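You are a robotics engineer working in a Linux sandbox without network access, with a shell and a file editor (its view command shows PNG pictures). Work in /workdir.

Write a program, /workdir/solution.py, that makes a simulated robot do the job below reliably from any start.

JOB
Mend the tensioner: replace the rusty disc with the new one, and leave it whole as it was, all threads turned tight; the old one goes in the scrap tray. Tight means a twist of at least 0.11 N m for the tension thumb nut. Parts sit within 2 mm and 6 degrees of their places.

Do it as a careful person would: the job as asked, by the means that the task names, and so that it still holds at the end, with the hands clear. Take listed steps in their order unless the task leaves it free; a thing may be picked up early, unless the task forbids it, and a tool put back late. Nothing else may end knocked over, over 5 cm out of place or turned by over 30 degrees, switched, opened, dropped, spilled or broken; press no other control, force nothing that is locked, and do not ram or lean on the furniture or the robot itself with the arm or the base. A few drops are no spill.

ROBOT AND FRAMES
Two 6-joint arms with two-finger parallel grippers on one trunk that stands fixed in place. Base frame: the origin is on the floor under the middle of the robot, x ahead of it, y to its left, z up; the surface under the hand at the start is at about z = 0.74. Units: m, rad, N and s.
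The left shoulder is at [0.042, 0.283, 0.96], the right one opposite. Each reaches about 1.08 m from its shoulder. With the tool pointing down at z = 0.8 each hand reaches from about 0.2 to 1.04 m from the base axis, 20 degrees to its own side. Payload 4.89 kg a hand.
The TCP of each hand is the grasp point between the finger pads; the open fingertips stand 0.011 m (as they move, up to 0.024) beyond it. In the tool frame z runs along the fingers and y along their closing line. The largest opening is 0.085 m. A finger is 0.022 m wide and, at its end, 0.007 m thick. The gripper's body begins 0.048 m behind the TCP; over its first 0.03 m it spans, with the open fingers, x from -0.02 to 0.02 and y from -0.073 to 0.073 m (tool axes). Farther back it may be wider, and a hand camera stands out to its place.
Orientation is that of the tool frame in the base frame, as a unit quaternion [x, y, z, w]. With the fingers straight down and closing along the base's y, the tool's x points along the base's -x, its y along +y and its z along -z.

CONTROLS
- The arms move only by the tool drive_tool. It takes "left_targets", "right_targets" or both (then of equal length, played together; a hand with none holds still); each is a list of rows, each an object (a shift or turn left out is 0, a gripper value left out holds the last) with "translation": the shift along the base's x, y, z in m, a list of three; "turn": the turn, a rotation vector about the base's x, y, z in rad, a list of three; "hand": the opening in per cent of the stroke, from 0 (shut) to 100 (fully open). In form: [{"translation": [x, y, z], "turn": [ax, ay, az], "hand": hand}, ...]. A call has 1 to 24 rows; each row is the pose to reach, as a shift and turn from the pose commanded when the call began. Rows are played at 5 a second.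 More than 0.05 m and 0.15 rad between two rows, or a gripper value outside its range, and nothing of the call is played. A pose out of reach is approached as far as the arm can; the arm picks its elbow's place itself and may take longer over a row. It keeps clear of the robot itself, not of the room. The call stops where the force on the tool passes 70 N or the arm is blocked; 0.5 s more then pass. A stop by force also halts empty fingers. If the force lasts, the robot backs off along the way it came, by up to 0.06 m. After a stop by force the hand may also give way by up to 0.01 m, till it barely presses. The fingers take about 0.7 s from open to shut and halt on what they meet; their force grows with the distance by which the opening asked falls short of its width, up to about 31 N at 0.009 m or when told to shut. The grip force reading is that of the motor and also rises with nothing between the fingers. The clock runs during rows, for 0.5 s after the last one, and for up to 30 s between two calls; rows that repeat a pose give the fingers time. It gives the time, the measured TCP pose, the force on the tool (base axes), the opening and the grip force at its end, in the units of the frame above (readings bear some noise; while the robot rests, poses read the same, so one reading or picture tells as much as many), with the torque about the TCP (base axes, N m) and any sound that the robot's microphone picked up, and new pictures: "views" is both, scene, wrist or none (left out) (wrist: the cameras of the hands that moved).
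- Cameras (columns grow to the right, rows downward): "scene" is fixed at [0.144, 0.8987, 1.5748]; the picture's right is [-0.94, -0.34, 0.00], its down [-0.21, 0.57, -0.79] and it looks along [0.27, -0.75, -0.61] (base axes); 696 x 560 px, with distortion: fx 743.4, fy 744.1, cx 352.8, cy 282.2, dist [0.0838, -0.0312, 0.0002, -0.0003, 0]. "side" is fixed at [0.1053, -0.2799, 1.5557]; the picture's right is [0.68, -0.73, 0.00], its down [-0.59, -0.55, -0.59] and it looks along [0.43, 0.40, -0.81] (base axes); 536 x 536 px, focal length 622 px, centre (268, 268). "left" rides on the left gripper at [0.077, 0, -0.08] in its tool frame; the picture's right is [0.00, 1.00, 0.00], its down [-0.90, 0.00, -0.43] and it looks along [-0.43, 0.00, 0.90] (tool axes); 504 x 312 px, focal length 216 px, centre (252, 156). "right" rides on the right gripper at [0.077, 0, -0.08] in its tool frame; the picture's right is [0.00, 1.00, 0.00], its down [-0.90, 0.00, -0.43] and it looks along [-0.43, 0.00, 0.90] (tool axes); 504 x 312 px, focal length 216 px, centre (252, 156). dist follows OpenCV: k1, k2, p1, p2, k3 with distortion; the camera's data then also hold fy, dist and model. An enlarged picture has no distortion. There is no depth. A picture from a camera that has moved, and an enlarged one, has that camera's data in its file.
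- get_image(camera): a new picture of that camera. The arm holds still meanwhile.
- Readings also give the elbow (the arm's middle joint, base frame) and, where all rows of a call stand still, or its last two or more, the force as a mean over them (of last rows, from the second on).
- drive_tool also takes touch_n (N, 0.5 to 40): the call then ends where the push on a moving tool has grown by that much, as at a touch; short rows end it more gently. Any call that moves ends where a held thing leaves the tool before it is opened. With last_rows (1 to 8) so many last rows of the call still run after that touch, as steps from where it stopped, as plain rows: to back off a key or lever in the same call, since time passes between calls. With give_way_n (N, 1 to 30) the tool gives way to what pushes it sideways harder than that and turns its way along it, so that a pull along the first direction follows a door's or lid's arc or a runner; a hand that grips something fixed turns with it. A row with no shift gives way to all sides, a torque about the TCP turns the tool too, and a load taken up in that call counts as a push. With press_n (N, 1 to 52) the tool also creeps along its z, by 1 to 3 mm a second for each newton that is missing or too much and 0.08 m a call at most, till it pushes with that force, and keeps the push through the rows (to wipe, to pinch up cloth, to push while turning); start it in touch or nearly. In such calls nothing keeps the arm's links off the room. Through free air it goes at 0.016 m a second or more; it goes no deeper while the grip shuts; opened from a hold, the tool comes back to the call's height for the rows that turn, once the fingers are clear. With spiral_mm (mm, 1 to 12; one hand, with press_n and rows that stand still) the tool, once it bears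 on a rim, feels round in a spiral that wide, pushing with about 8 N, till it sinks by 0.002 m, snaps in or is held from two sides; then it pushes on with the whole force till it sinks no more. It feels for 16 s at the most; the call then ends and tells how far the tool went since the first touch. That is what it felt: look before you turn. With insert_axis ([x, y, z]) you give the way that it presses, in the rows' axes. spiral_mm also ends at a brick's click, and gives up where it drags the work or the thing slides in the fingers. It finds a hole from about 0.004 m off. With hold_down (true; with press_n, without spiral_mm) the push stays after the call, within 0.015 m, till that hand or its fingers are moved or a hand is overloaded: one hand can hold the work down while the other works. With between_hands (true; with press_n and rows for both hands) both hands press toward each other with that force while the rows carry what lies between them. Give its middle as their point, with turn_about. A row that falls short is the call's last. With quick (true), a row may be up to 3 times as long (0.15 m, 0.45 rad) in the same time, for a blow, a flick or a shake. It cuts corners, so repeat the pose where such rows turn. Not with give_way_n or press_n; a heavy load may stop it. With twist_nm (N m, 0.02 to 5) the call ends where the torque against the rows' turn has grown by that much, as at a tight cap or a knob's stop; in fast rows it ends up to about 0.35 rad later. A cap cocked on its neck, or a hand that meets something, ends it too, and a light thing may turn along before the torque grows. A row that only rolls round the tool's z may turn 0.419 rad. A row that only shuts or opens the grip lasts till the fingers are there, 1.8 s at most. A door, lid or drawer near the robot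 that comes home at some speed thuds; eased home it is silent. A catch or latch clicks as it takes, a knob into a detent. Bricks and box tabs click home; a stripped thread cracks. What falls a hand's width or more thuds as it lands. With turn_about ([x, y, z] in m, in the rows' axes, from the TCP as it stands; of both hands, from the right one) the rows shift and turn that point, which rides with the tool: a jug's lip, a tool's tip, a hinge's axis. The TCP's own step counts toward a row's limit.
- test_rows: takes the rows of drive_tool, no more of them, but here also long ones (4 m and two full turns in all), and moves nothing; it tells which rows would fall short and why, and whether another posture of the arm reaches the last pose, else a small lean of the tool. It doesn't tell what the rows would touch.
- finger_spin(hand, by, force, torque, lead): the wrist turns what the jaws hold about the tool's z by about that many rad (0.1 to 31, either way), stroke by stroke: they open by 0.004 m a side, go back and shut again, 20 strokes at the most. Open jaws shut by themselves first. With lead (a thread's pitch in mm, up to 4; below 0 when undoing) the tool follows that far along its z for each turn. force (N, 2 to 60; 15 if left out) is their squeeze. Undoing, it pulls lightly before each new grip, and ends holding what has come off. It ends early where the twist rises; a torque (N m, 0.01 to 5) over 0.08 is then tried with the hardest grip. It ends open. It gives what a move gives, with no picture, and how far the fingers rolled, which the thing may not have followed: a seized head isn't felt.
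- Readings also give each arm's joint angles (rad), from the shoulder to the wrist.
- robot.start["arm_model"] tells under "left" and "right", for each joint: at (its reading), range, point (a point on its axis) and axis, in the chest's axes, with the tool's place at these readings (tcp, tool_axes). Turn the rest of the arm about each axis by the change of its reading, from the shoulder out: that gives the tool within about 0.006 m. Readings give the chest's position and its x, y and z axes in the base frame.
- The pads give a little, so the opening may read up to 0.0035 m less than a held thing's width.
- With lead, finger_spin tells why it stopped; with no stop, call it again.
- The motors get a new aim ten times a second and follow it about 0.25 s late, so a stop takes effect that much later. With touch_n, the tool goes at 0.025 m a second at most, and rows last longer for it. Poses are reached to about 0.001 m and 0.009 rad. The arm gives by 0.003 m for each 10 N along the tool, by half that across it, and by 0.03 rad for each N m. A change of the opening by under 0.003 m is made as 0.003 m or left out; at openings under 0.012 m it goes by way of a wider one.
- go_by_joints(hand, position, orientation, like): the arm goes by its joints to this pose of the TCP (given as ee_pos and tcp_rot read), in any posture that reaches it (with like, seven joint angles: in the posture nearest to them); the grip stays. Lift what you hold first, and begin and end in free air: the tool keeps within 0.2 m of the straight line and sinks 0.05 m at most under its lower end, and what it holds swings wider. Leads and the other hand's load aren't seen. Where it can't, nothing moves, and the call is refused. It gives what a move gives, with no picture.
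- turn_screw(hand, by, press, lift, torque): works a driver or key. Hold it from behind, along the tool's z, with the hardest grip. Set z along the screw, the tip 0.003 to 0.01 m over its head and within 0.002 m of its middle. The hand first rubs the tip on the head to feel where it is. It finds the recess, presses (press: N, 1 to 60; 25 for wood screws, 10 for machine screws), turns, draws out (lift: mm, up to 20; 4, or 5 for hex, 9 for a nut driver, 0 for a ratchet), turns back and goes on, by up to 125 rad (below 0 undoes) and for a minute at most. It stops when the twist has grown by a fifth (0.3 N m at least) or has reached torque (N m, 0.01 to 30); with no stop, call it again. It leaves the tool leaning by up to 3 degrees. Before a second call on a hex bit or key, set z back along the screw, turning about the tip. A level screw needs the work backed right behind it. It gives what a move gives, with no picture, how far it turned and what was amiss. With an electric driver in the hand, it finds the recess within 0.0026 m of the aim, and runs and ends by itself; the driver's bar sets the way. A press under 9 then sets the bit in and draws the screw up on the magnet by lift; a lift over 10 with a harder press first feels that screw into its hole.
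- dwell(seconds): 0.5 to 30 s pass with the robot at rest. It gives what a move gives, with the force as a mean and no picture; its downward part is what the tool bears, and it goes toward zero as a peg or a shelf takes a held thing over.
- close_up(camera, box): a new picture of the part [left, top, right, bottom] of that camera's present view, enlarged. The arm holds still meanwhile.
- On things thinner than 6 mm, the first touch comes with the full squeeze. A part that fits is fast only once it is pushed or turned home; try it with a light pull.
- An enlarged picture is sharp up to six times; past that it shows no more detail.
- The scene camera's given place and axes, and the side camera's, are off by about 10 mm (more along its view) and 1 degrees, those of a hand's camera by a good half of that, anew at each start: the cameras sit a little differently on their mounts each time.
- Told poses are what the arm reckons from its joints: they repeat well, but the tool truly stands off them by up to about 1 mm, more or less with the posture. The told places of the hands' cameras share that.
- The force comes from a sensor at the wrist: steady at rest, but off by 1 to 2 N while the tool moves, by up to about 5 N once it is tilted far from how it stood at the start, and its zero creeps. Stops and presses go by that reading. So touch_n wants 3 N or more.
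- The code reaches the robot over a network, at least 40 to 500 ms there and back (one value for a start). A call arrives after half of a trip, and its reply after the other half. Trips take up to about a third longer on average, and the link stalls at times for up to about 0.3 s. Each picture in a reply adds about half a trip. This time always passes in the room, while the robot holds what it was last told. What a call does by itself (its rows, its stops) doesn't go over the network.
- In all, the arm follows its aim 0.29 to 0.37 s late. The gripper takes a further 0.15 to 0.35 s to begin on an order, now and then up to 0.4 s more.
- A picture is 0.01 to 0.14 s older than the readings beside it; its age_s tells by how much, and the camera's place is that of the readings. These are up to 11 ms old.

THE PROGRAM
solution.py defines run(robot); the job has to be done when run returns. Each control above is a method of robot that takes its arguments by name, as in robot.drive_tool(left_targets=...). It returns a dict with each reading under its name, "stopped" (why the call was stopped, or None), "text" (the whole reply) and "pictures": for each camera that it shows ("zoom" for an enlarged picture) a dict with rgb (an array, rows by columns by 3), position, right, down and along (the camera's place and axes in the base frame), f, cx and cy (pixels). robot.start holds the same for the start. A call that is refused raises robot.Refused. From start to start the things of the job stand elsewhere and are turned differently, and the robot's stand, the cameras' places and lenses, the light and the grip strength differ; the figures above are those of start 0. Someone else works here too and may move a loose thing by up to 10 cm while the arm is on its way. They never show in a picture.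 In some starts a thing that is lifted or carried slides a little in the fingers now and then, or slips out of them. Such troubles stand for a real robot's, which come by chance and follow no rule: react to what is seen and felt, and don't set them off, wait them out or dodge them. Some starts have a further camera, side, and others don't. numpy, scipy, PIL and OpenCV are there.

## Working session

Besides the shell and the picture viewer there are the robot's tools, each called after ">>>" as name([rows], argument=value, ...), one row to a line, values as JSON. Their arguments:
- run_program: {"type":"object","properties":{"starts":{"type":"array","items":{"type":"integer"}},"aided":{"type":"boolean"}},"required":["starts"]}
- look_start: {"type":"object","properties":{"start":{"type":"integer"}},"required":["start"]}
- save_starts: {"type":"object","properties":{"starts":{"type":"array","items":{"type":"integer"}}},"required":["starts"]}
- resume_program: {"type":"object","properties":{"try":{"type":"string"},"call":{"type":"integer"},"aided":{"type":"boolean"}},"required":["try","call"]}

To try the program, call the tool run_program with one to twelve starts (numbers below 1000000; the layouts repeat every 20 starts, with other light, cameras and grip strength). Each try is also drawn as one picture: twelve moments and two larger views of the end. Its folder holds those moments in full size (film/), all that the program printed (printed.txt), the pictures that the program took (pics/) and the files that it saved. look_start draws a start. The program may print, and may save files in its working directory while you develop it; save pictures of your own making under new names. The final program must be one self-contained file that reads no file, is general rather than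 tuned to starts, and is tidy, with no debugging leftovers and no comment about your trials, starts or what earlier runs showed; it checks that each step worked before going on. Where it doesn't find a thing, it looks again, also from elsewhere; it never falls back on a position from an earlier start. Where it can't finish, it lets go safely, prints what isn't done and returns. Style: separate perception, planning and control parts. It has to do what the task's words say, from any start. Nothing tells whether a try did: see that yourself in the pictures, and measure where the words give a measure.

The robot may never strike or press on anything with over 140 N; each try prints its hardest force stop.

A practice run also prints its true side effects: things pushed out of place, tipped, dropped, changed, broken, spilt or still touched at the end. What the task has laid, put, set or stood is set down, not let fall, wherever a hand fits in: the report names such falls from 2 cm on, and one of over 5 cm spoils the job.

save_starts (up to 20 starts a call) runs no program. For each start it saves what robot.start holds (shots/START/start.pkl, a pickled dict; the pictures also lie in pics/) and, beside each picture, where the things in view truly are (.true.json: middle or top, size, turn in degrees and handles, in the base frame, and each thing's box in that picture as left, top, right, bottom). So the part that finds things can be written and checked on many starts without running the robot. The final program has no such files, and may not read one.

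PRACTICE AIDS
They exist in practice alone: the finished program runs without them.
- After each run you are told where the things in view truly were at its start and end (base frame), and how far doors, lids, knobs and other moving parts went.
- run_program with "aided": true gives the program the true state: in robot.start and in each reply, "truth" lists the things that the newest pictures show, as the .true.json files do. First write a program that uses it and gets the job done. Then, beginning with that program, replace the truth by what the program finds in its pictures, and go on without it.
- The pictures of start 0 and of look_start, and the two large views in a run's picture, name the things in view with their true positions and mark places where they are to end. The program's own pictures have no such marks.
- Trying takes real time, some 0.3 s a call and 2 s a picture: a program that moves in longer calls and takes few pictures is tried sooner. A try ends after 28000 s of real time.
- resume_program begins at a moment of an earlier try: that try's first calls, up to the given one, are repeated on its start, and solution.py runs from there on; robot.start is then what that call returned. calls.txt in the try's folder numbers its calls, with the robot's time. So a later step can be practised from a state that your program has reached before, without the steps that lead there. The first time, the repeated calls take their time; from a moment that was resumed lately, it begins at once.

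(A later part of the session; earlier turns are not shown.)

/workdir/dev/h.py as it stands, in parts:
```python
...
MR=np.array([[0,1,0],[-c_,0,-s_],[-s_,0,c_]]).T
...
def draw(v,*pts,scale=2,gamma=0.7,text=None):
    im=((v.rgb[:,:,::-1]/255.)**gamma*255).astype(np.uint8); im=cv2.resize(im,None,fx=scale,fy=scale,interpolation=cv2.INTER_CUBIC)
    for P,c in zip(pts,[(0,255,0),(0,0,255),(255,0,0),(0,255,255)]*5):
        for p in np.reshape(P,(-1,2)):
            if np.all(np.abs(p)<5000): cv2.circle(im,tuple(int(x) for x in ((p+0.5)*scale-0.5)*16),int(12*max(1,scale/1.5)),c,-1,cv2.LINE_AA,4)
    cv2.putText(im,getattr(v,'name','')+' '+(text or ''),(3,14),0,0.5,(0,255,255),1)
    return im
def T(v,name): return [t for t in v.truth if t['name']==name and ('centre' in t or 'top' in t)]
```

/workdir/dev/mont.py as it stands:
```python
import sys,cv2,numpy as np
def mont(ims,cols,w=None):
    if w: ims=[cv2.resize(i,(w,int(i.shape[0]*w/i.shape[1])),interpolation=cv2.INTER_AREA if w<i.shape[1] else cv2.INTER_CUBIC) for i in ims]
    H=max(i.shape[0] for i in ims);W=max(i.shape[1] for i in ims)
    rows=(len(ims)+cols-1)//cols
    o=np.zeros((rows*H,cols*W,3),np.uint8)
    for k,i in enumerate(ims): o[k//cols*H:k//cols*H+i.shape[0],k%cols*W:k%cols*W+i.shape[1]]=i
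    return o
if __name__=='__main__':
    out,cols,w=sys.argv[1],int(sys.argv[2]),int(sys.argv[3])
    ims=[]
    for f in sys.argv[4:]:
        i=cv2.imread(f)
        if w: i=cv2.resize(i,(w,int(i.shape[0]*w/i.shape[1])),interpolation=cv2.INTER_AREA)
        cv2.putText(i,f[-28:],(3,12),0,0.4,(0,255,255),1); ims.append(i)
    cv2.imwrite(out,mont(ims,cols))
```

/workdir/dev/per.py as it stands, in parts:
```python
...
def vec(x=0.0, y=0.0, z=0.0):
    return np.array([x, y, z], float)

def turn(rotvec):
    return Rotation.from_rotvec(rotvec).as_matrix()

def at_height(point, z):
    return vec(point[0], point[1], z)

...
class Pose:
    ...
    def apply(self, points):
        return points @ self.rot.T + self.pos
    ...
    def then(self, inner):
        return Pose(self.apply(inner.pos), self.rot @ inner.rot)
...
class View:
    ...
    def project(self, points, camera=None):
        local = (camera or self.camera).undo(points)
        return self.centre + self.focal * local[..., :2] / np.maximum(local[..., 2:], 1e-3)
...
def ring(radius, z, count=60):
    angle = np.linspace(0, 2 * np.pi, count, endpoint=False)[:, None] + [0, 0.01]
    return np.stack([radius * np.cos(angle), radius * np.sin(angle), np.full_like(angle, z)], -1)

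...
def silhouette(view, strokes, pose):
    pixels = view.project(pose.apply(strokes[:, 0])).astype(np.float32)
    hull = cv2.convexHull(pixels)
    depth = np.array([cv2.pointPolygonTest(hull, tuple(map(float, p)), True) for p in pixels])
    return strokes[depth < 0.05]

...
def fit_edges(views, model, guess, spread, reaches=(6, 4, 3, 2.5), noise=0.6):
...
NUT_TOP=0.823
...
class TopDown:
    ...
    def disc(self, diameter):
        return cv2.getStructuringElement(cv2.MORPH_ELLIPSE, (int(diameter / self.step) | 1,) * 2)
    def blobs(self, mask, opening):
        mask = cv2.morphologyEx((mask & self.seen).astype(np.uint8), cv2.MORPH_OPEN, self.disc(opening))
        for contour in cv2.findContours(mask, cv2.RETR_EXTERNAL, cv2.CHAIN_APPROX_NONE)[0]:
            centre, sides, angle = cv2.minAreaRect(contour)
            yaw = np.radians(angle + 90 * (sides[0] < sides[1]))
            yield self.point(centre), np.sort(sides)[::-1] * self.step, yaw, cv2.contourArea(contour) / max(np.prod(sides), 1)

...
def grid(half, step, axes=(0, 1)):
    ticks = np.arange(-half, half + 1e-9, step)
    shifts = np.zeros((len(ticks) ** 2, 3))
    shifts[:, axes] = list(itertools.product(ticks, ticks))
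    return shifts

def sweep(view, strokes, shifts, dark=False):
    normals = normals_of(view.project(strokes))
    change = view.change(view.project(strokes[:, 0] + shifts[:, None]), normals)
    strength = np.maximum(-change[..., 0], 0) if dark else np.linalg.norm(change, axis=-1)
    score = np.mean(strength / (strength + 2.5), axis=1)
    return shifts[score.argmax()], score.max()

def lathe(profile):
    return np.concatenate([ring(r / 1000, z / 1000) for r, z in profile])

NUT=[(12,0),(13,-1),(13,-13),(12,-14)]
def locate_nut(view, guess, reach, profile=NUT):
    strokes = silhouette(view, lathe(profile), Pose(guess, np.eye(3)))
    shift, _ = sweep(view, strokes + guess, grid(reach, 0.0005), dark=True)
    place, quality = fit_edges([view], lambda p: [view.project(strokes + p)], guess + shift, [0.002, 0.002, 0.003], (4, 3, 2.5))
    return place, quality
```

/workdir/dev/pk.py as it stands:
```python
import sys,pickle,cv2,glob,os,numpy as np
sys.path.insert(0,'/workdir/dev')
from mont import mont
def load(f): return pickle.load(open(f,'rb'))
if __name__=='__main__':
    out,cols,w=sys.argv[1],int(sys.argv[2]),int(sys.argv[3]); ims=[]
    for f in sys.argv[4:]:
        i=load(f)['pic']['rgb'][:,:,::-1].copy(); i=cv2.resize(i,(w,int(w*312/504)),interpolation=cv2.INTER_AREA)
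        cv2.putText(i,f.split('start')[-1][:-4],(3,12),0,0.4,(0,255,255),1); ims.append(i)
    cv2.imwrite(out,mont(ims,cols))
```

View /workdir/dev/m1.png

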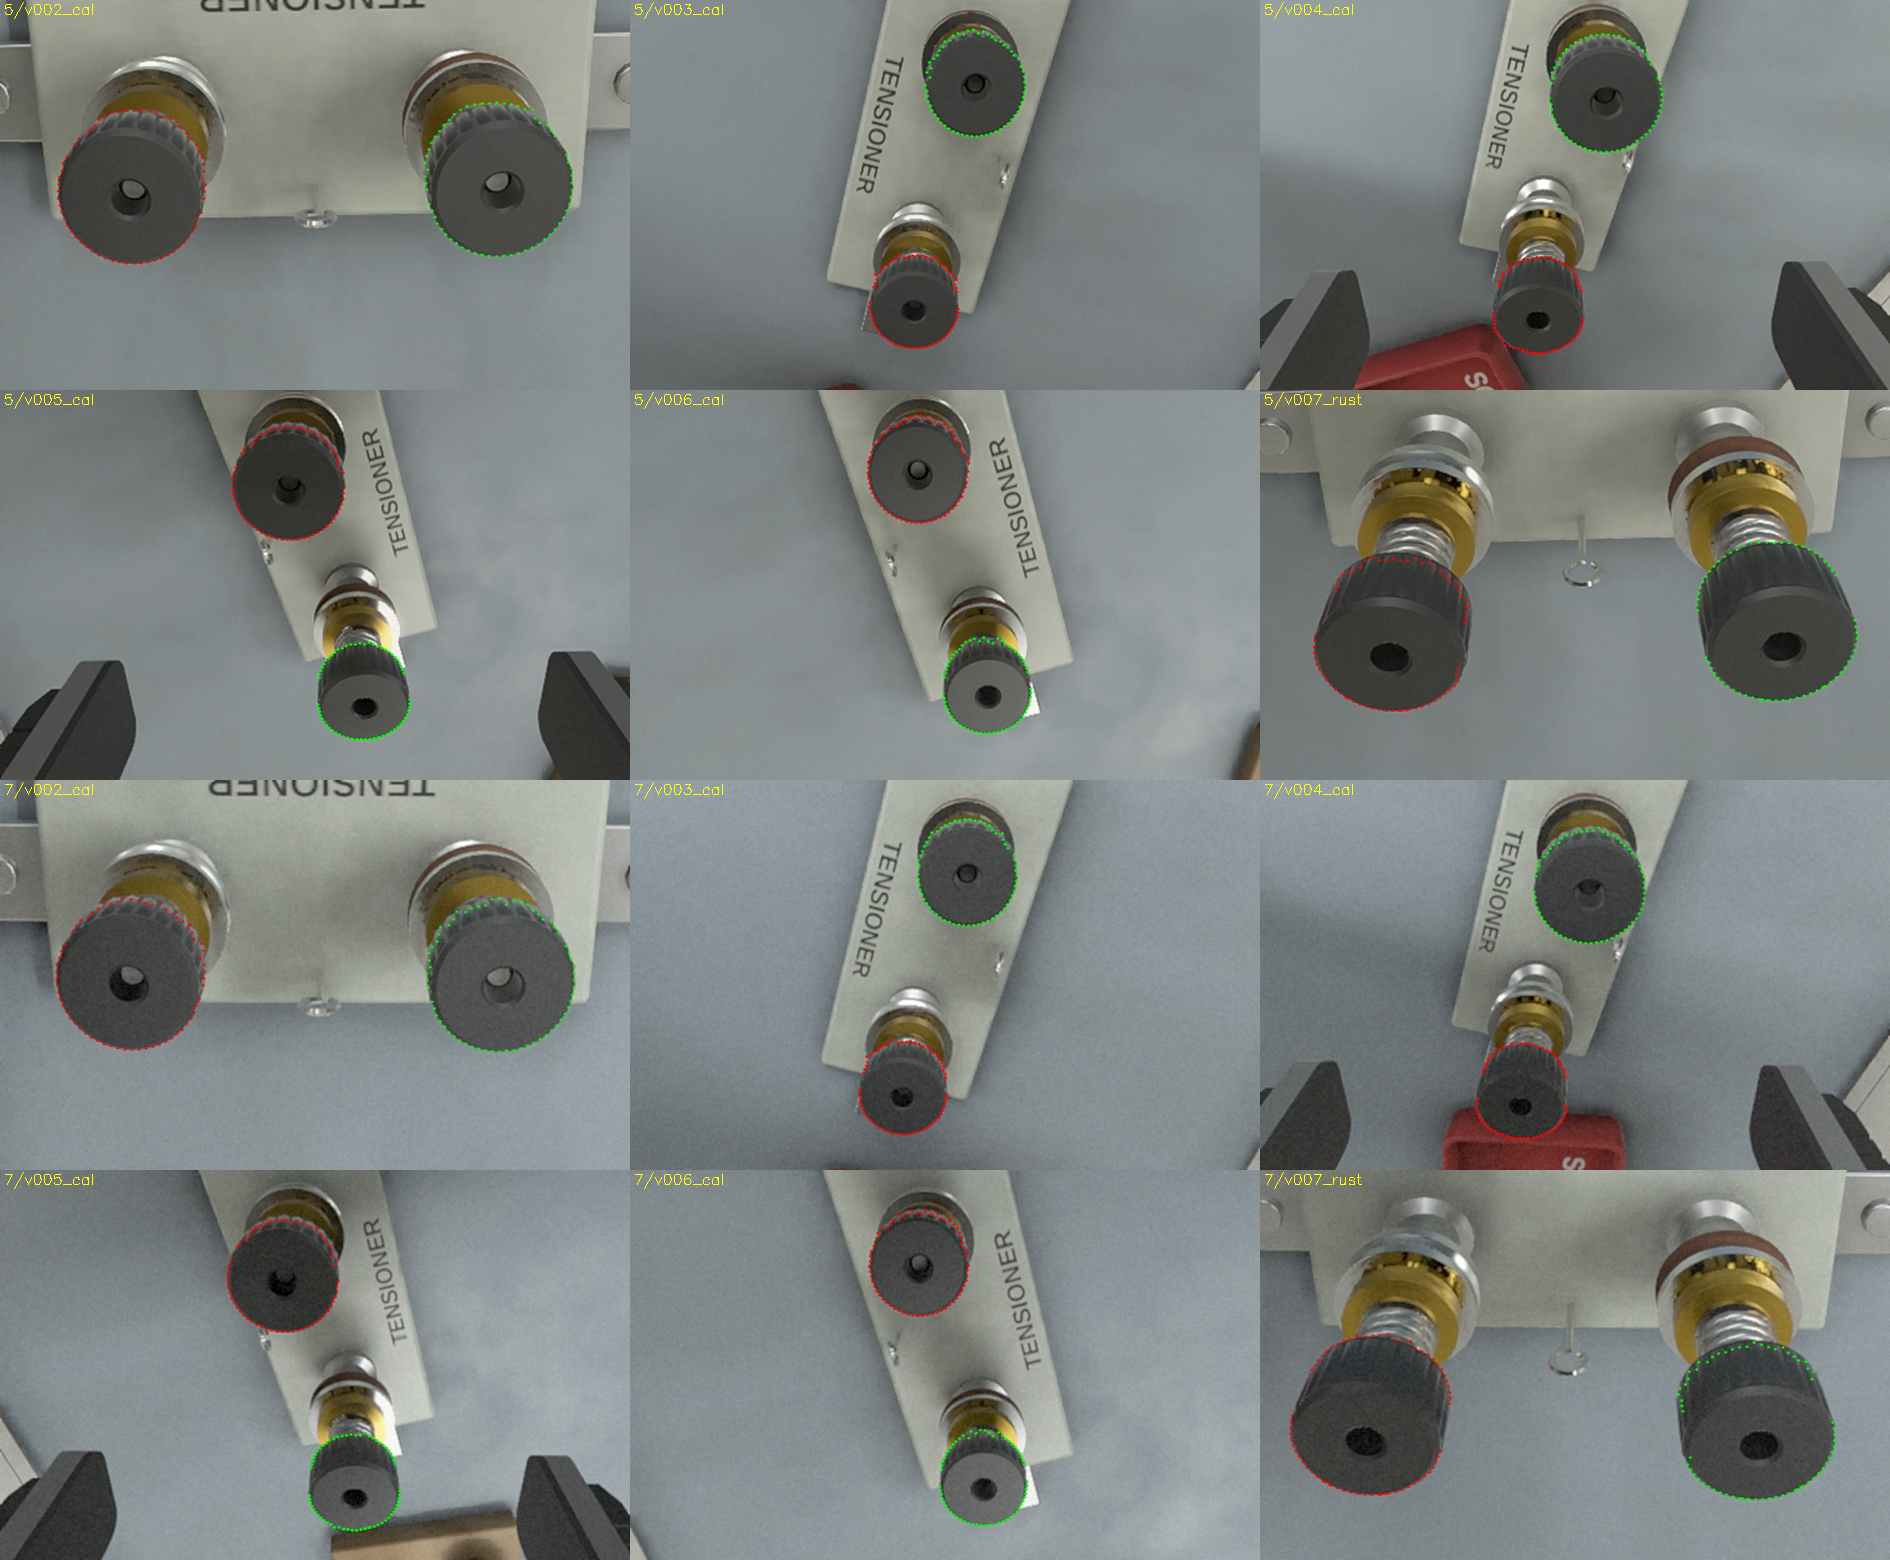

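```bash
cd /workdir && python3 - <<'E'
s=open('dev/per.py').read()
i=s.index('def locate_nut')
s=s[:i]+'''def spot_nut(view, guess, reach=0.014):
    strokes = silhouette(view, lathe(NUT), Pose(guess, np.eye(3))) + guess
    ray = (view.camera.pos - guess) / (view.camera.pos - guess)[2]
    trials = [sweep(view, strokes + ray * depth, grid(reach, 0.0006), dark=True) + (depth,) for depth in np.arange(-0.012, 0.013, 0.004)]
    shift, score, depth = max(trials, key=lambda trial: trial[1])
    return guess + shift + ray * depth, score

def calibrate(views, mount, nuts, top=NUT_TOP, profile=NUT):
    def unpack(p):
        return Pose(mount.pos + p[:3], turn(p[3:6]) @ mount.rot), np.insert(p[6:].reshape(2, 2), 2, top, axis=1)
    guess = np.r_[np.zeros(6), nuts[:, :2].ravel()]
    spread = np.r_[[0.008] * 3, [0.015] * 3, [0.02] * 4]
    middle = vec(z=-0.007)
    spots = [view.project(np.array([spot_nut(view, nut)[0] for nut in nuts]) + middle) for view in views]
    def misfit(p):
        trial, places = unpack(p)
        errors = [view.project(places + middle, view.tool.then(trial)) - spot for view, spot in zip(views, spots)]
        return np.r_[np.ravel(errors) / 2, (p - guess) / spread]
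    params = least_squares(misfit, guess, loss="soft_l1", x_scale=spread).x
    calibrate.rough=params.copy(),misfit(params)
    trial, places = unpack(params)
    for view in views:
        view.camera = view.tool.then(trial)
    outlines = [[silhouette(view, lathe(profile), Pose(place, np.eye(3))) for place in places] for view in views]
    def model(p):
        trial, places = unpack(p)
        return [view.project(np.concatenate([o + place for o, place in zip(pair, places)]), view.tool.then(trial)) for view, pair in zip(views, outlines)]
    params, quality = fit_edges(views, model, params, spread, (5, 4, 3, 2.5))
    calibrate.params=params; calibrate.px=model(params)
    return *unpack(params), quality
'''
open('dev/per.py','w').write(s)
s=open('dev/h.py').read()
s+='''
def given(s):
    st=pickle.load(open(f'/workdir/shots/{s}/start.pkl','rb')); p=st['pictures']['left']
    R=Rotation.from_quat(st['left_tcp_rot']).as_matrix()
    return Pose(R.T@(np.array(p['position'])-st['left_ee_pos']),MR)
def calviews(s,mount):
    d=glob.glob(f'/workdir/runs/0[01][07]_start{s}')[0]
    return [view(f,mount) for f in sorted(glob.glob(d+'/v00*_cal.pkl')+glob.glob(d+'/v00*_rust.pkl'))],[at_height(t['centre'],0.823) for t in T(view(d+'/v000_over.pkl'),'tension thumb nut')]
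'''
open('dev/h.py','w').write(s)
E
cat > /tmp/a.py <<'E'
import sys; sys.path.insert(0,'/workdir/dev')
from h import *
import time
ims=[]
for s in range(1,11):
    m0=given(s); V,N=calviews(s,m0); N=np.array(N); t=time.time()
    m,P,q=calibrate(V,m0,N)
    p=calibrate.params; r=calibrate.rough[0]
    e,w,ed=fit_edges.last
    print(s,'mount',(p[:3]*1000).round(2),np.degrees(p[3:6]).round(2),'nuts',((P-N)[:,:2]*1000).round(2).ravel(),'gap',round(np.linalg.norm(P[0]-P[1])*1000,2),'q',round(q,2),'med',np.median(e).round(2),np.median(abs(e)).round(2),'rough',((r-p)*1000).round(1),round(time.time()-t,1))
    if s in(8,4): ims+=[draw(v,px[:,0],scale=1.25) for v,px in zip(V,calibrate.px)]
cv2.imwrite('dev/m1.png',mont(ims,3))
E
python3 /tmp/a.py
```

```text
1 mount [-7.81  1.32  3.94] [-0.45  0.09 -0.61] nuts [-0.45 -0.   -0.06  0.18] gap 67.82 q 0.81 med -0.09 0.35 rough [ 0.2  0.2 -0.7 -0.1  1.8  3.2  0.2  0.1  0.  -0.3] 1.5
2 mount [-2.65  1.07 -2.08] [-0.08 -0.11 -0.2 ] nuts [-1.19  0.04 -1.04  0.15] gap 67.89 q 0.82 med -0.05 0.39 rough [ 1.1  0.3 -0.6  1.5 -1.5  1.  -0.1 -0.  -0.2 -0.2] 1.0
3 mount [2.48 2.26 1.8 ] [-0.02  0.4   0.44] nuts [0.19 0.07 0.07 0.05] gap 68.01 q 0.9 med -0.08 0.34 rough [ 1.4 -0.6 -1.  -1.9 -2.1 -4.  -0.   0.2  0.  -0.3] 0.9
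4 mount [ 6.02 -0.23 -5.53] [0.03 0.1  0.66] nuts [-0.06 -0.52 -0.21 -0.58] gap 68.06 q 0.86 med -0.07 0.31 rough [ 1.  -0.8 -0.5 -0.9 -0.6 -5.5 -0.2  0.2  0.2 -0.1] 0.9
5 mount [-5.13 -1.34  5.05] [-0.47 -0.15  0.96] nuts [ 0.19 -0.57  0.34 -0.62] gap 68.05 q 0.87 med 0.02 0.32 rough [ 1.4 -1.  -1.1 -1.6 -2.2 -7.4 -0.1  0.3  0.3 -0.2] 0.9
6 mount [1.33 1.38 4.02] [-0.2  -0.13 -0.84] nuts [-0.01  0.95  0.44  0.95] gap 68.01 q 0.9 med -0.04 0.34 rough [ 1.6  1.3 -1.3  3.5 -2.1  7.9  0.3  0.4 -0.2 -0.6] 0.9
7 mount [0.48 4.2  5.39] [ 1.   -0.24 -0.19] nuts [-0.88  0.24 -0.81  0.11] gap 68.14 q 0.88 med -0.02 0.41 rough [ 1.1 -0.2 -1.4 -1.9  0.3  0.6  0.2  0.3 -0.1 -0.2] 0.9
8 mount [  6.39  -1.73 -18.65] [-0.15  0.51 -0.27] nuts [-0.68 -0.64 -0.63 -0.73] gap 68.09 q 0.91 med 0.02 0.29 rough [-0.6  0.7 -0.2  1.4 -0.4  5.   0.1 -0.2 -0.2  0.3] 0.9
9 mount [-5.29 -0.25  0.76] [-0.21  0.35 -0.44] nuts [0.8  0.86 1.08 0.72] gap 68.14 q 0.89 med 0.01 0.43 rough [ 2.4  0.5 -1.6  1.8 -5.2  0.6  0.1  0.5  0.  -0.4] 0.9
10 mount [ 3.04  2.97 -5.67] [ 0.16  0.43 -0.25] nuts [-0.03  0.5   0.52  0.35] gap 68.15 q 0.89 med -0.01 0.38 rough [ 1.9  0.4 -1.4  0.5 -2.5  3.9  0.2  0.5 -0.2 -0.4] 0.9
```

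View /workdir/dev/m1.png

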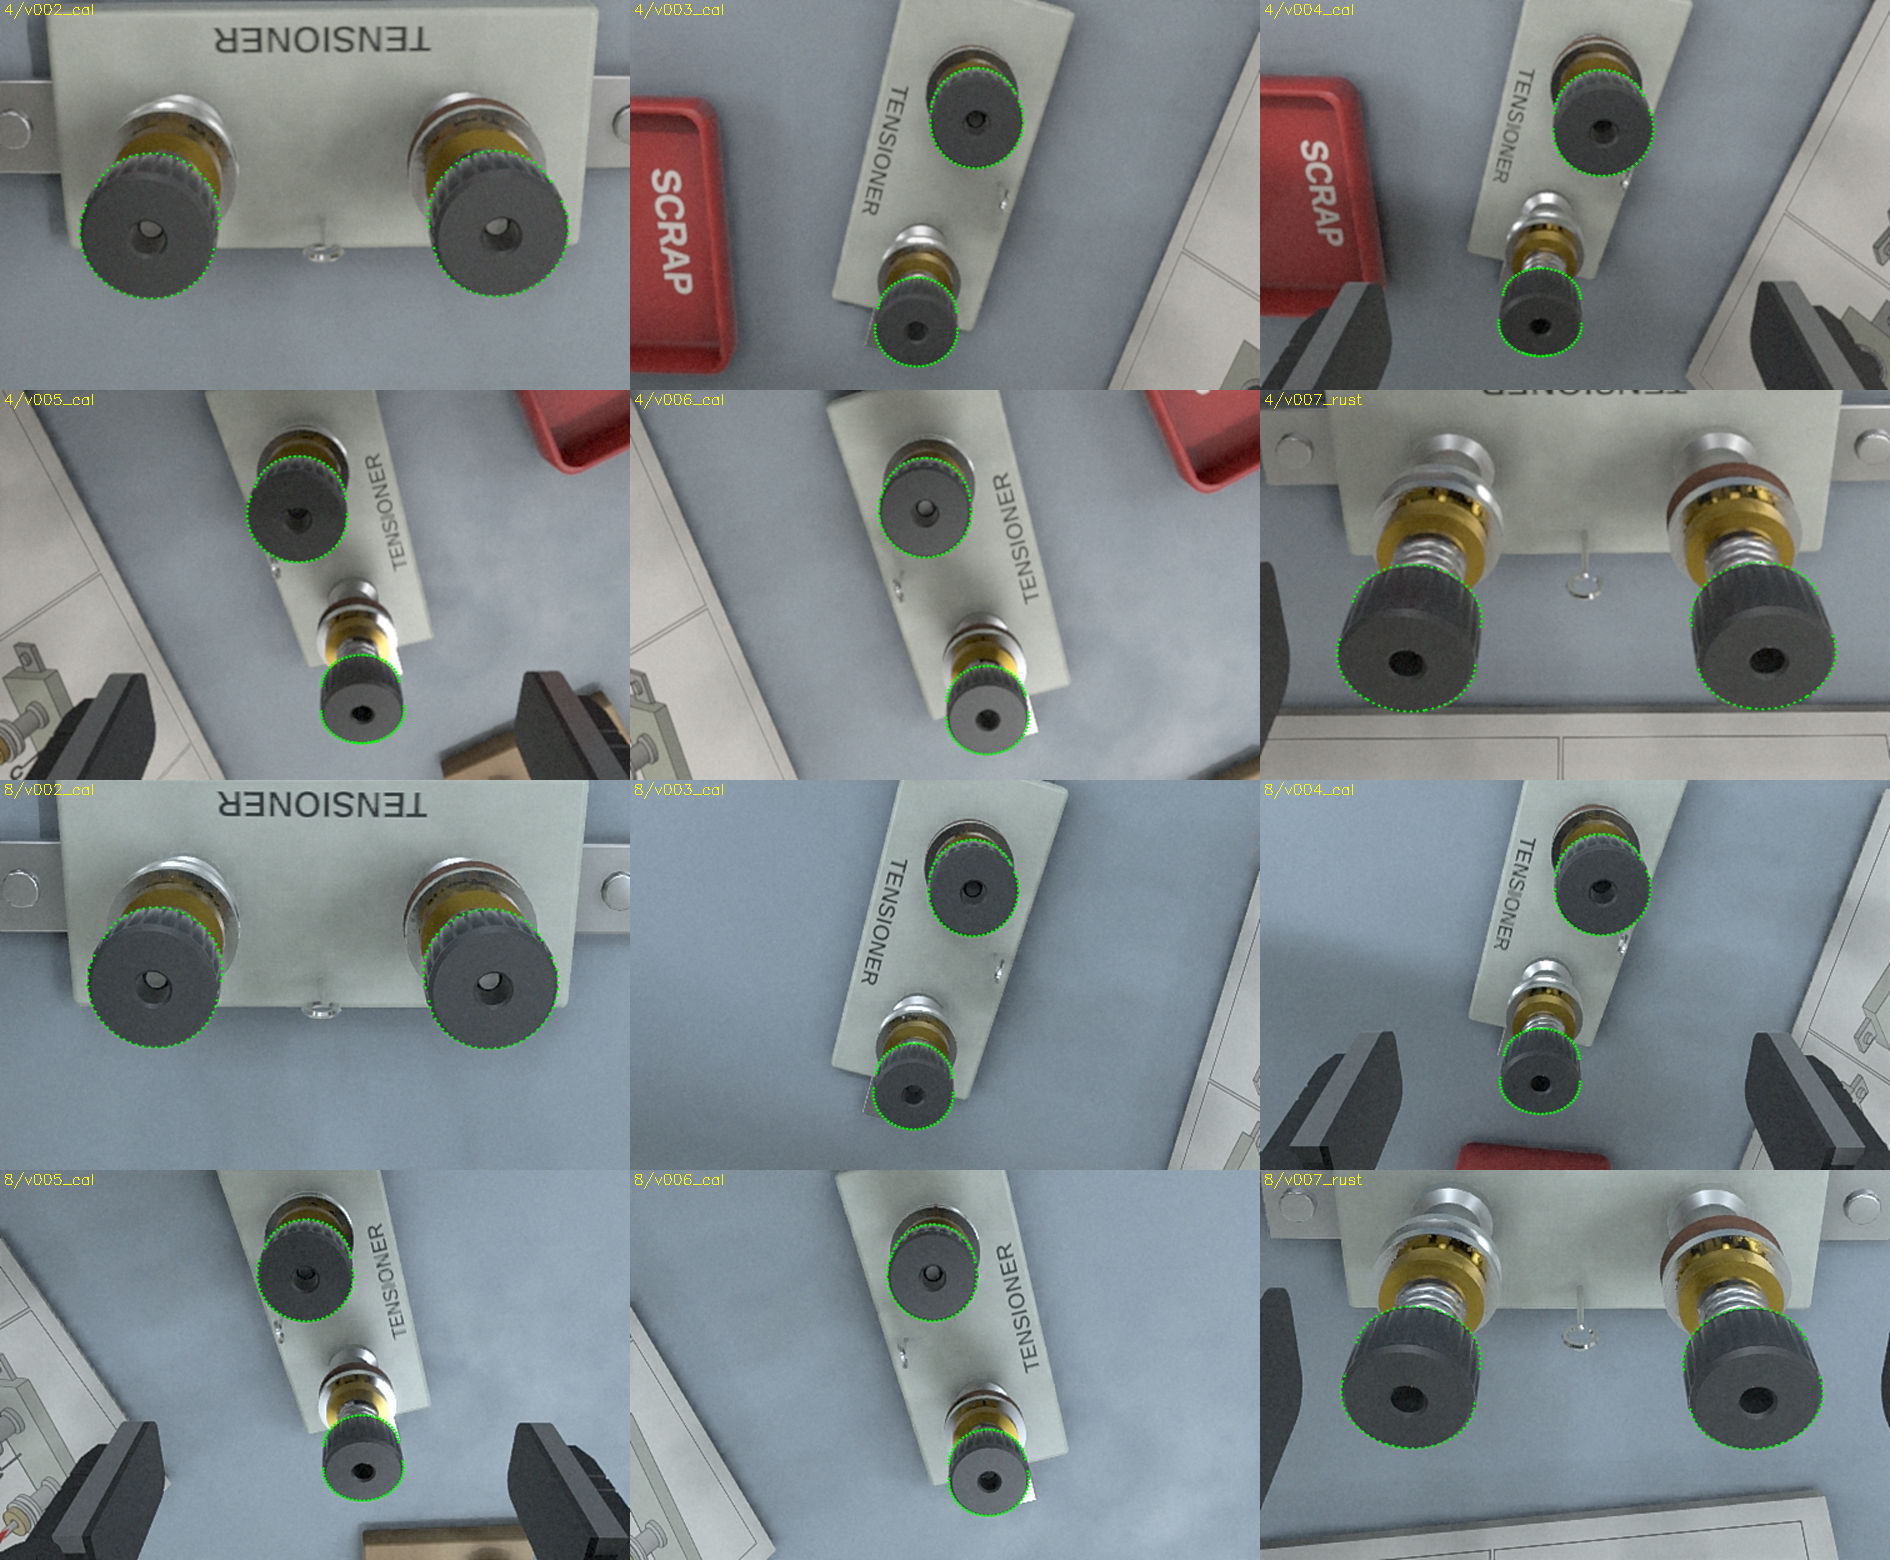

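```bash
cd /workdir && cat > /tmp/a.py <<'E'
import sys; sys.path.insert(0,'/workdir/dev')
from h import *
import per
M={}
for s in range(1,11):
    m0=given(s); V,N=calviews(s,m0); N=np.array(N)
    m,P,q=calibrate(V,m0,N)
    prof=np.array(NUT,float)
    idx=[]
    for v in V:
        row=[]
        for p in P:
            st=lathe(prof); px=v.project(st[:,0]+p).astype(np.float32); hull=cv2.convexHull(px)
            row.append(np.array([cv2.pointPolygonTest(hull,tuple(map(float,a)),True) for a in px])<0.05)
        idx.append(row)
    def model(p):
        tr=Pose(m.pos+p[:3],turn(p[3:6])@m.rot); PP=np.insert(p[6:10].reshape(2,2),2,0.823,axis=1)
        pr=prof.copy(); pr[:,0]+=p[10:14]; pr[1:,1]+=p[14:17]
        st=lathe(pr)
        return [v.project(np.concatenate([st[i]+c for i,c in zip(row,PP)]),v.tool.then(tr)) for v,row in zip(V,idx)]
    p,q2=fit_edges(V,model,np.r_[np.zeros(6),P[:,:2].ravel(),np.zeros(7)],np.r_[[0.008]*3,[0.015]*3,[0.02]*4,[0.5]*7],(3,2.5,2.5))
    print(s,(p[:3]*1000).round(2),np.degrees(p[3:6]).round(2),((p[6:10]-P[:,:2].ravel())*1000).round(2),p[10:].round(2),round(q,2),round(q2,2),np.sum([np.sum(r,0).reshape(4,-1).sum(1) for r in idx],0))
E
python3 /tmp/a.py
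```

```text
1 [-0.27  0.04  0.23] [0.   0.04 0.02] [ 0.01 -0.08 -0.03  0.09] [-0.03  0.01 -0.06  0.   -0.19  0.2   0.  ] 0.81 0.82 [ 17 482 381   0]
2 [-0.24  0.01  0.16] [ 0.    0.04 -0.01] [-0.   -0.04 -0.01  0.07] [-0.03  0.03 -0.01  0.   -0.19  0.22  0.  ] 0.82 0.82 [ 16 480 388   0]
3 [-0.13  0.01  0.17] [0.   0.03 0.  ] [-0.01 -0.01 -0.02  0.03] [-0.14  0.01  0.06  0.   -0.29  0.18  0.  ] 0.9 0.9 [ 37 396 335   0]
4 [-0.32 -0.03  0.42] [-0.    0.06 -0.01] [-0.01 -0.06  0.02  0.08] [-0.18 -0.    0.04  0.   -0.37  0.19  0.  ] 0.86 0.88 [ 35 394 338   0]
5 [0.07 0.   0.04] [ 0.   -0.01  0.  ] [ 0.    0.02 -0.   -0.01] [-0.06  0.03  0.09  0.   -0.19  0.16  0.  ] 0.87 0.88 [ 34 403 332   0]
6 [-0.06 -0.    0.05] [-0.    0.02  0.  ] [ 0.   -0.01 -0.01  0.01] [-0.03  0.03  0.06  0.   -0.19  0.18  0.  ] 0.9 0.9 [ 42 389 336   0]
7 [-0.08  0.    0.01] [-0.    0.03  0.01] [ 0.   -0.01 -0.01  0.  ] [-0.04  0.01  0.09  0.   -0.15  0.22  0.  ] 0.88 0.88 [ 38 390 334   0]
8 [-0.06 -0.01 -0.  ] [-0.    0.02 -0.  ] [-0.   -0.01 -0.    0.01] [ 0.01  0.05  0.09  0.   -0.15  0.28  0.  ] 0.91 0.9 [  9 415 337   0]
9 [0.08 0.   0.03] [ 0.   -0.02 -0.  ] [-0.01  0.02  0.   -0.02] [ 0.    0.05  0.09  0.   -0.19  0.18  0.  ] 0.89 0.89 [ 21 406 330   0]
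10 [-0.04 -0.04  0.02] [-0.    0.02 -0.02] [-0.01 -0.01  0.   -0.  ] [-0.04  0.01  0.11  0.   -0.15  0.28  0.  ] 0.89 0.89 [ 27 403 336   0]
```

```bash
cd /workdir && sed -i 's/^NUT=.*/NUT=[(11.8,0),(13,-1.2),(13,-12.8),(11.8,-14)]/' dev/per.py && cat > /tmp/a.py <<'E'
import sys; sys.path.insert(0,'/workdir/dev')
from h import *
M={}
for s in range(1,11):
    m0=given(s); V,N=calviews(s,m0); N=np.array(N)
    m,P,q=calibrate(V,m0,N); M[s]=(m.pos,m.rot,P)
pickle.dump(M,open('dev/mounts.pkl','wb'))
ims=[]
for f in ['runs/010_start4/v008_block.pkl','runs/010_start9/v009_hover.pkl','runs/007_start1/v039_peg_new.pkl','runs/010_start5/v015_new.pkl']:
    ims.append(draw(view(f),scale=2))
cv2.imwrite('dev/m1.png',mont(ims,2))
E
python3 /tmp/a.py; cat >> dev/h.py <<'E'
MOUNTS=pickle.load(open('/workdir/dev/mounts.pkl','rb'))
def cview(f):
    s=int(f.split('start')[-1].split('/')[0]); return view(f,Pose(*MOUNTS[s][:2]))
E
```

```text
(no output)
```

View /workdir/dev/m1.png

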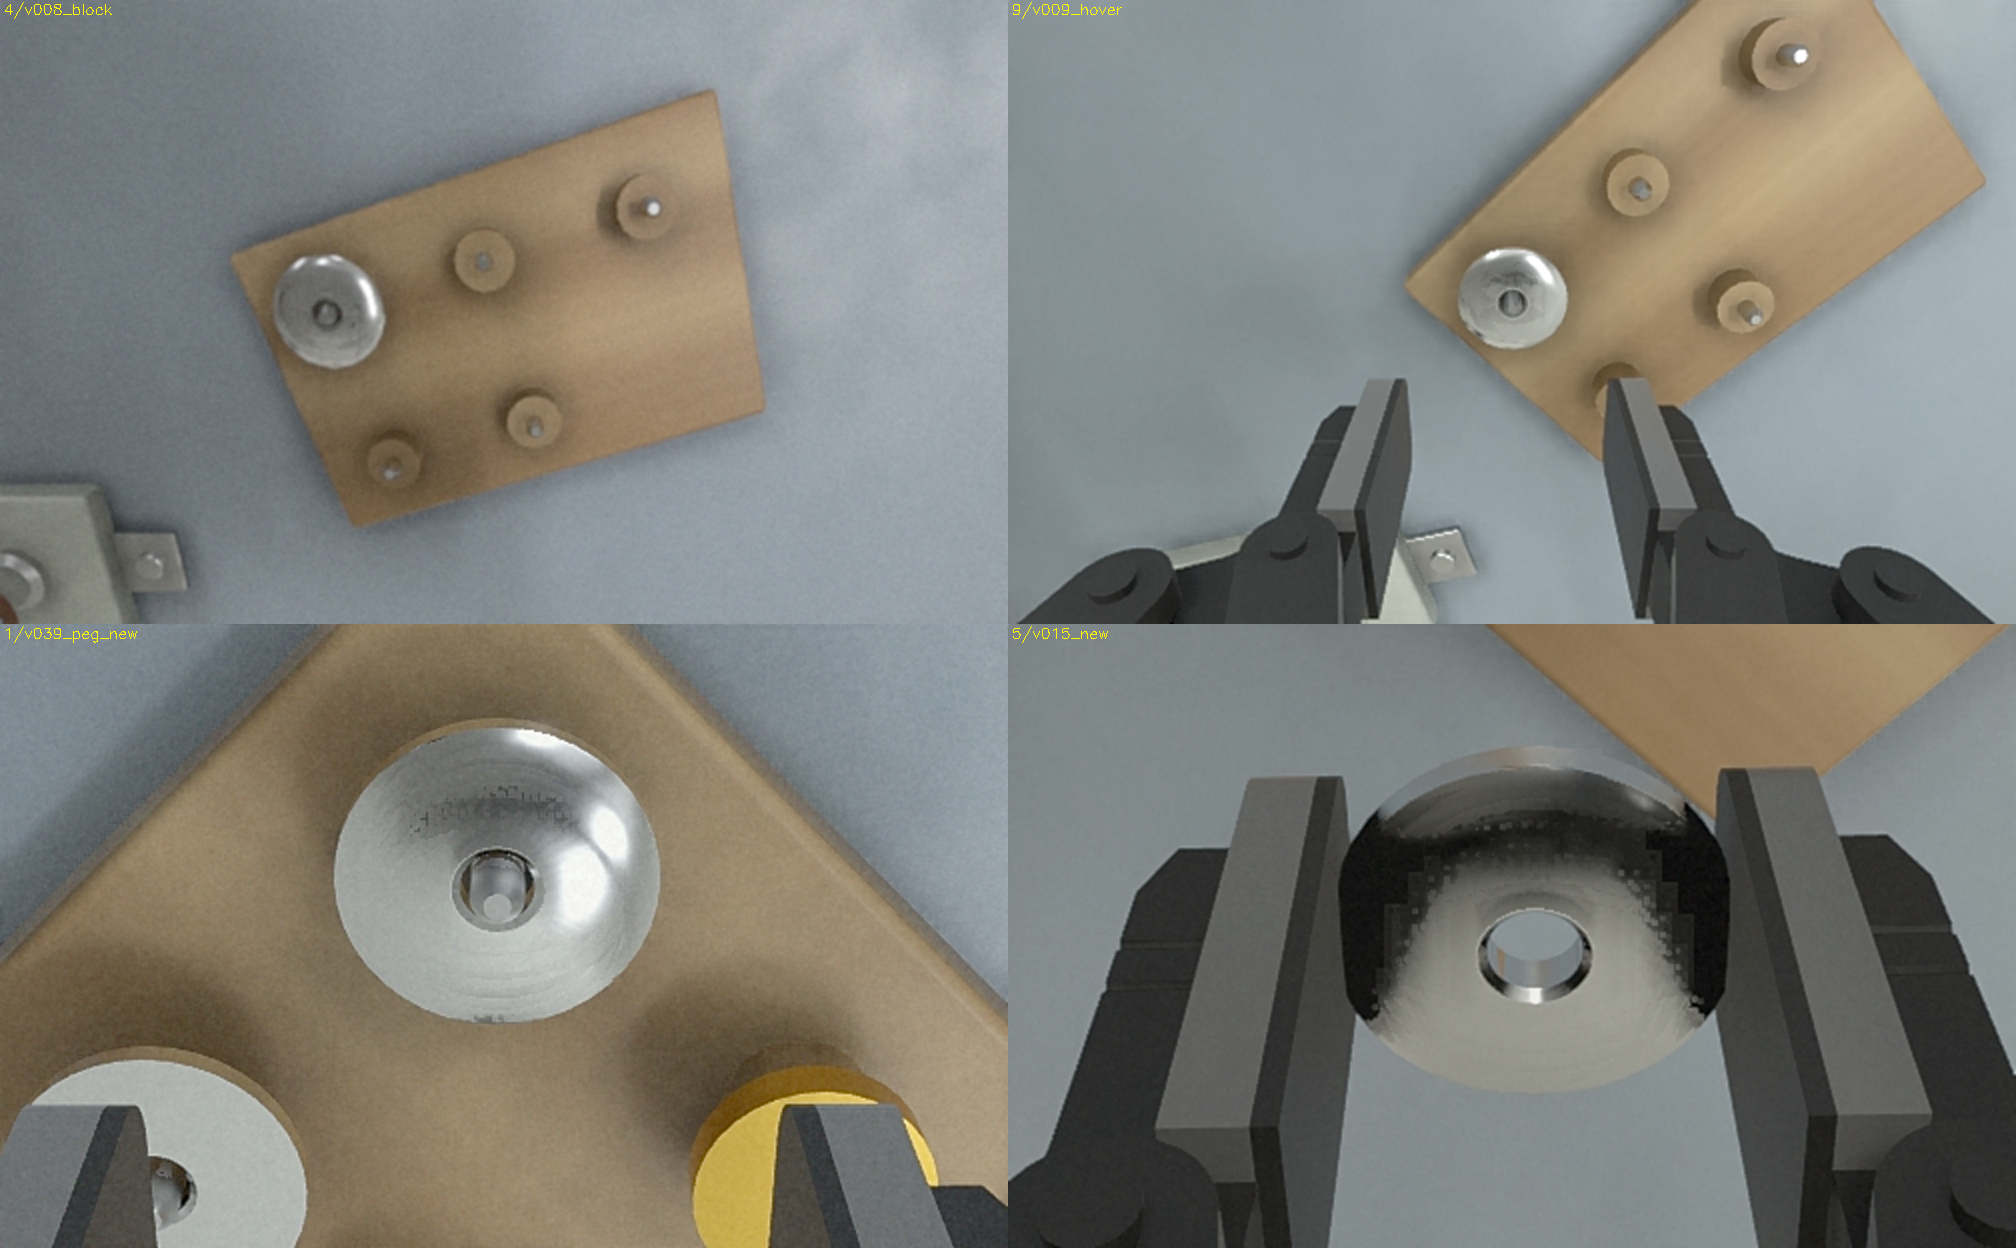

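```bash
cd /workdir && cat >> dev/per.py <<'E'

def level(x, y, z, yaw):
    return Pose(vec(x, y, z), turn([0, 0, yaw]))

def rectangle(length, width, z, count=24):
    share = np.linspace(-0.46, 0.46, count)[:, None] + [0, 0.001]
    side = np.full_like(share, 0.5)
    edges = [(share, -side), (side, share), (-share, side), (-side, -share)]
    return np.concatenate([np.stack([a * length, b * width, side * 2 * z], -1) for a, b in edges])

def wooden(top):
    light, red, yellow = np.moveaxis(top.lab, -1, 0)
    scale = light + 16
    red, yellow = red / scale, yellow / scale
    red, yellow = red - np.median(red[top.seen]) * 0.5, yellow - np.median(yellow[top.seen]) * 0.5
    return (yellow > 0.17) & (red > 0.0) & (red < 0.9 * yellow)

def rough_block(view):
    top = TopDown(view, vec(0.58, 0.05), 0.45, 0.752, 0.0015)
    wood = cv2.morphologyEx(wooden(top).astype(np.uint8), cv2.MORPH_CLOSE, top.disc(0.004))
    out=[]
    for centre, sides, yaw, fill in top.blobs(wood > 0, 0.004):
        if sides[1]>0.03: out.append((centre,sides,yaw,fill))
    return out
E
cat > /tmp/a.py <<'E'
import sys; sys.path.insert(0,'/workdir/dev')
from h import *
for s in range(1,11):
  d=glob.glob(f'/workdir/runs/0[01][07]_start{s}')[0]
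  for f in sorted(glob.glob(d+'/v*_over.pkl')+glob.glob(d+'/v*_block*.pkl')):
    v=cview(f); t=T(v,'peg block')
    print(v.name,t and (t[0]['centre'],t[0]['yaw']),[(c[:2].round(4),(sd*1000).round(0),round(np.degrees(y)),round(fi,2)) for c,sd,y,fi in rough_block(v)])
E
python3 /tmp/a.py | sed 's/array//g; s/np.float64//g' | cut -c1-220
```

```text
1/v000_over ([0.477, 0.177, 0.755], -91.0) [(([0.474, 0.176]), ([140.,  91.]), 89, (0.96)), (([ 0.511, -0.351]), ([98., 51.]), 90, (0.98))]
1/v009_block0 ([0.477, 0.177, 0.755], -91.0) [(([0.477, 0.177]), ([139.,  91.]), 89, (0.97))]
1/v012_block ([0.477, 0.177, 0.755], -91.0) [(([0.477, 0.177]), ([139.,  91.]), 89, (0.97))]
1/v017_block ([0.477, 0.177, 0.755], -92.0) [(([0.477, 0.177]), ([139.,  91.]), 89, (0.97))]
1/v022_block ([0.477, 0.177, 0.755], -92.0) [(([0.477, 0.177]), ([139.,  91.]), 89, (0.97))]
1/v027_block ([0.477, 0.177, 0.755], -92.0) [(([0.477, 0.177]), ([139.,  91.]), 89, (0.97))]
1/v038_block ([0.477, 0.176, 0.755], -92.0) [(([0.476, 0.176]), ([139.,  91.]), 88, (0.84))]
1/v044_block ([0.477, 0.176, 0.755], -92.0) [(([0.477, 0.176]), ([139.,  91.]), 88, (0.84))]
2/v000_over [] [(([0.585, 0.264]), ([142.,  94.]), 85, (0.96)), (([ 0.509, -0.327]), ([146.,  52.]), 90, (0.98))]
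2/v009_block0 ([0.59, 0.265, 0.755], -95.0) [(([0.589, 0.265]), ([139.,  92.]), 85, (0.97))]
2/v012_block ([0.59, 0.265, 0.755], -95.0) [(([0.589, 0.265]), ([139.,  92.]), 85, (0.97))]
2/v017_block ([0.591, 0.266, 0.755], -96.0) [(([0.59 , 0.265]), ([139.,  92.]), 85, (0.97))]
2/v022_block ([0.591, 0.266, 0.755], -96.0) [(([0.59 , 0.265]), ([139.,  92.]), 85, (0.97))]
2/v027_block ([0.592, 0.266, 0.755], -96.0) [(([0.591, 0.266]), ([139.,  92.]), 84, (0.97))]
2/v038_block ([0.591, 0.265, 0.755], -96.0) [(([0.59 , 0.265]), ([139.,  91.]), 84, (0.9))]
2/v044_block ([0.592, 0.264, 0.755], -96.0) [(([0.591, 0.264]), ([139.,  92.]), 85, (0.9))]
3/v000_over ([0.537, 0.209, 0.755], -90.0) [(([0.536, 0.208]), ([139.,  91.]), 90, (0.99)), (([ 0.509, -0.352]), ([96., 52.]), 90, (0.98))]
3/v008_block ([0.537, 0.209, 0.755], -90.0) [(([0.536, 0.21 ]), ([138.,  90.]), 90, (0.99))]
3/v013_block ([0.536, 0.209, 0.755], -90.0) [(([0.536, 0.21 ]), ([136.,  90.]), 90, (0.93))]
3/v018_block ([0.537, 0.209, 0.755], -90.0) [(([0.536, 0.209]), ([138.,  90.]), 90, (1.0))]
4/v000_over [] [(([0.483, 0.233]), ([141.,  91.]), 107, (0.96)), (([ 0.508, -0.328]), ([144.,  54.]), 90, (0.93))]
4/v008_block ([0.484, 0.235, 0.755], -73.0) [(([0.484, 0.235]), ([139.,  91.]), 107, (0.97))]
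4/v013_block ([0.483, 0.235, 0.755], -73.0) [(([0.483, 0.235]), ([139.,  91.]), 107, (0.9))]
4/v018_block ([0.483, 0.235, 0.755], -73.0) [(([0.483, 0.235]), ([139.,  91.]), 107, (0.97))]
5/v000_over ([0.457, 0.232, 0.755], -116.0) [(([0.456, 0.229]), ([141.,  91.]), 63, (0.97)), (([ 0.51 , -0.329]), ([143.,  52.]), 90, (0.99))]
5/v008_block ([0.457, 0.232, 0.755], -116.0) [(([0.457, 0.231]), ([139.,  91.]), 64, (0.98))]
5/v013_block ([0.457, 0.232, 0.755], -116.0) [(([0.457, 0.232]), ([139.,  91.]), 64, (0.9))]
5/v018_block ([0.457, 0.232, 0.755], -116.0) [(([0.457, 0.232]), ([139.,  91.]), 64, (0.97))]
6/v000_over ([0.475, 0.196, 0.755], -105.0) [(([0.474, 0.196]), ([140.,  91.]), 75, (0.96)), (([ 0.512, -0.327]), ([146.,  52.]), 90, (0.96))]
6/v008_block ([0.475, 0.196, 0.755], -105.0) [(([0.475, 0.197]), ([138.,  91.]), 75, (0.97))]
6/v013_block ([0.476, 0.196, 0.755], -105.0) [(([0.475, 0.196]), ([139.,  91.]), 76, (0.9))]
6/v018_block ([0.476, 0.196, 0.755], -105.0) [(([0.475, 0.196]), ([139.,  91.]), 76, (0.97))]
7/v000_over ([0.559, 0.182, 0.755], -94.0) [(([0.556, 0.182]), ([141.,  93.]), 86, (0.96)), (([ 0.509, -0.351]), ([98., 52.]), 90, (0.94))]
7/v008_block ([0.559, 0.182, 0.755], -94.0) [(([0.558, 0.182]), ([139.,  91.]), 86, (0.97))]
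7/v013_block ([0.559, 0.182, 0.755], -93.0) [(([0.558, 0.182]), ([139.,  91.]), 87, (0.9))]
7/v018_block ([0.56, 0.182, 0.755], -93.0) [(([0.559, 0.182]), ([139.,  91.]), 87, (0.97))]
8/v000_over ([0.556, 0.249, 0.755], -102.0) [(([0.554, 0.247]), ([141.,  91.]), 78, (0.96)), (([ 0.509, -0.328]), ([144.,  51.]), 90, (0.97))]
8/v008_block ([0.556, 0.249, 0.755], -102.0) [(([0.556, 0.248]), ([139.,  91.]), 78, (0.97))]
8/v013_block ([0.556, 0.249, 0.755], -102.0) [(([0.556, 0.249]), ([139.,  91.]), 78, (0.9))]
8/v018_block ([0.556, 0.249, 0.755], -102.0) [(([0.556, 0.248]), ([139.,  91.]), 78, (0.97))]
9/v000_over ([0.458, 0.215, 0.755], -61.0) [(([0.457, 0.214]), ([140.,  92.]), 119, (0.97)), (([ 0.512, -0.328]), ([144.,  52.]), 90, (0.97))]
9/v008_block ([0.458, 0.215, 0.755], -61.0) [(([0.458, 0.216]), ([139.,  91.]), 119, (0.97))]
9/v013_block ([0.456, 0.215, 0.755], -61.0) [(([0.456, 0.215]), ([139.,  92.]), 119, (0.9))]
9/v018_block ([0.456, 0.215, 0.755], -61.0) [(([0.457, 0.215]), ([139.,  91.]), 119, (0.97))]
10/v000_over [] [(([0.625, 0.249]), ([140.,  94.]), 124, (0.96)), (([ 0.513, -0.328]), ([144.,  52.]), 90, (0.97))]
10/v008_block ([0.629, 0.249, 0.755], -56.0) [(([0.628, 0.25 ]), ([139.,  91.]), 125, (0.98))]
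10/v013_block ([0.627, 0.249, 0.755], -56.0) [(([0.627, 0.248]), ([139.,  91.]), 125, (0.9))]
10/v018_block ([0.627, 0.249, 0.755], -56.0) [(([0.628, 0.248]), ([139.,  92.]), 125, (0.97))]
```

```bash
cd /workdir && cat > /tmp/a.py <<'E'
import sys; sys.path.insert(0,'/workdir/dev')
from h import *
PEGS=np.array([(0,-0.023),(-0.046,-0.023),(0.046,0.023),(0,0.023)])
ims=[];R=[]
for s in range(3,11):
    d=glob.glob(f'/workdir/runs/0[01][07]_start{s}')[0]
    V=[cview(d+'/v008_block.pkl'),cview(d+'/v009_hover.pkl')]
    c,sd,y,fi=rough_block(V[0])[0]; y-=np.pi
    def model(p):
        po=level(*p[:4])
        rect=rectangle(p[4],p[5],0)
        boss=np.concatenate([ring(p[6],p[7],36)+[*(g+p[8+2*i:10+2*i]),0] for i,g in enumerate(PEGS)])
        return [V[0].project(po.apply(np.concatenate([rect,boss]))),V[1].project(po.apply(boss))]
    p,q=fit_edges(V,model,[*c[:2],0.750,y,0.138,0.092,0.008,0.012]+[0]*8,[0.002,0.002,0.003,0.02,0.002,0.002,0.001,0.003]+[0.001]*8,(4,3,2.5,2))
    print(s,(p[2:3]*1000).round(1),(p[4:]*1000).round(2),round(q,2),'boss top',round((p[2]+p[7])*1000,1)); R.append(p)
    if s in(4,5,8): ims+=[draw(v,px[:,0],scale=1.8) for v,px in zip(V,model(p))]
print(np.median(R,0)*1000)
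cv2.imwrite('dev/m1.png',mont(ims,2))
E
python3 /tmp/a.py
```

```text
3 [751.] [139.39  91.5    7.9   11.6    0.28  -0.78   1.46  -0.83  -1.04   0.84   0.32   0.92] 0.82 boss top 762.6
4 [750.6] [139.72  91.69   7.95  11.35   0.22  -0.82   1.22  -0.83  -0.92   1.08   0.18   1.03] 0.78 boss top 761.9
5 [750.8] [139.48  91.59   7.95  11.29  -0.03  -0.9    1.02  -0.81  -1.09   1.    -0.06   0.94] 0.72 boss top 762.1
6 [750.7] [139.29  91.48   7.95  11.3    0.02  -0.84   1.14  -0.81  -1.1    0.88  -0.06   0.86] 0.78 boss top 762.0
7 [750.9] [139.43  91.52   7.99  11.34   0.07  -0.84   1.14  -0.87  -1.1    0.9    0.03   0.92] 0.78 boss top 762.3
8 [750.7] [139.66  91.72   7.97  11.05  -0.03  -0.94   0.92  -0.83  -0.92   1.03  -0.07   1.06] 0.77 boss top 761.8
9 [750.8] [139.82  91.79   7.98  11.12   0.19  -0.86   1.07  -0.87  -0.92   1.09   0.23   1.15] 0.81 boss top 761.9
10 [750.3] [139.95  91.81   8.02  10.57   0.01  -0.92   0.77  -0.9   -0.68   1.27   0.02   1.32] 0.82 boss top 760.9
[  510.419   223.785   750.774 -1599.493   139.572    91.639     7.962    11.293     0.043    -0.851     1.104    -0.829    -0.978     1.015     0.027     0.986]
```

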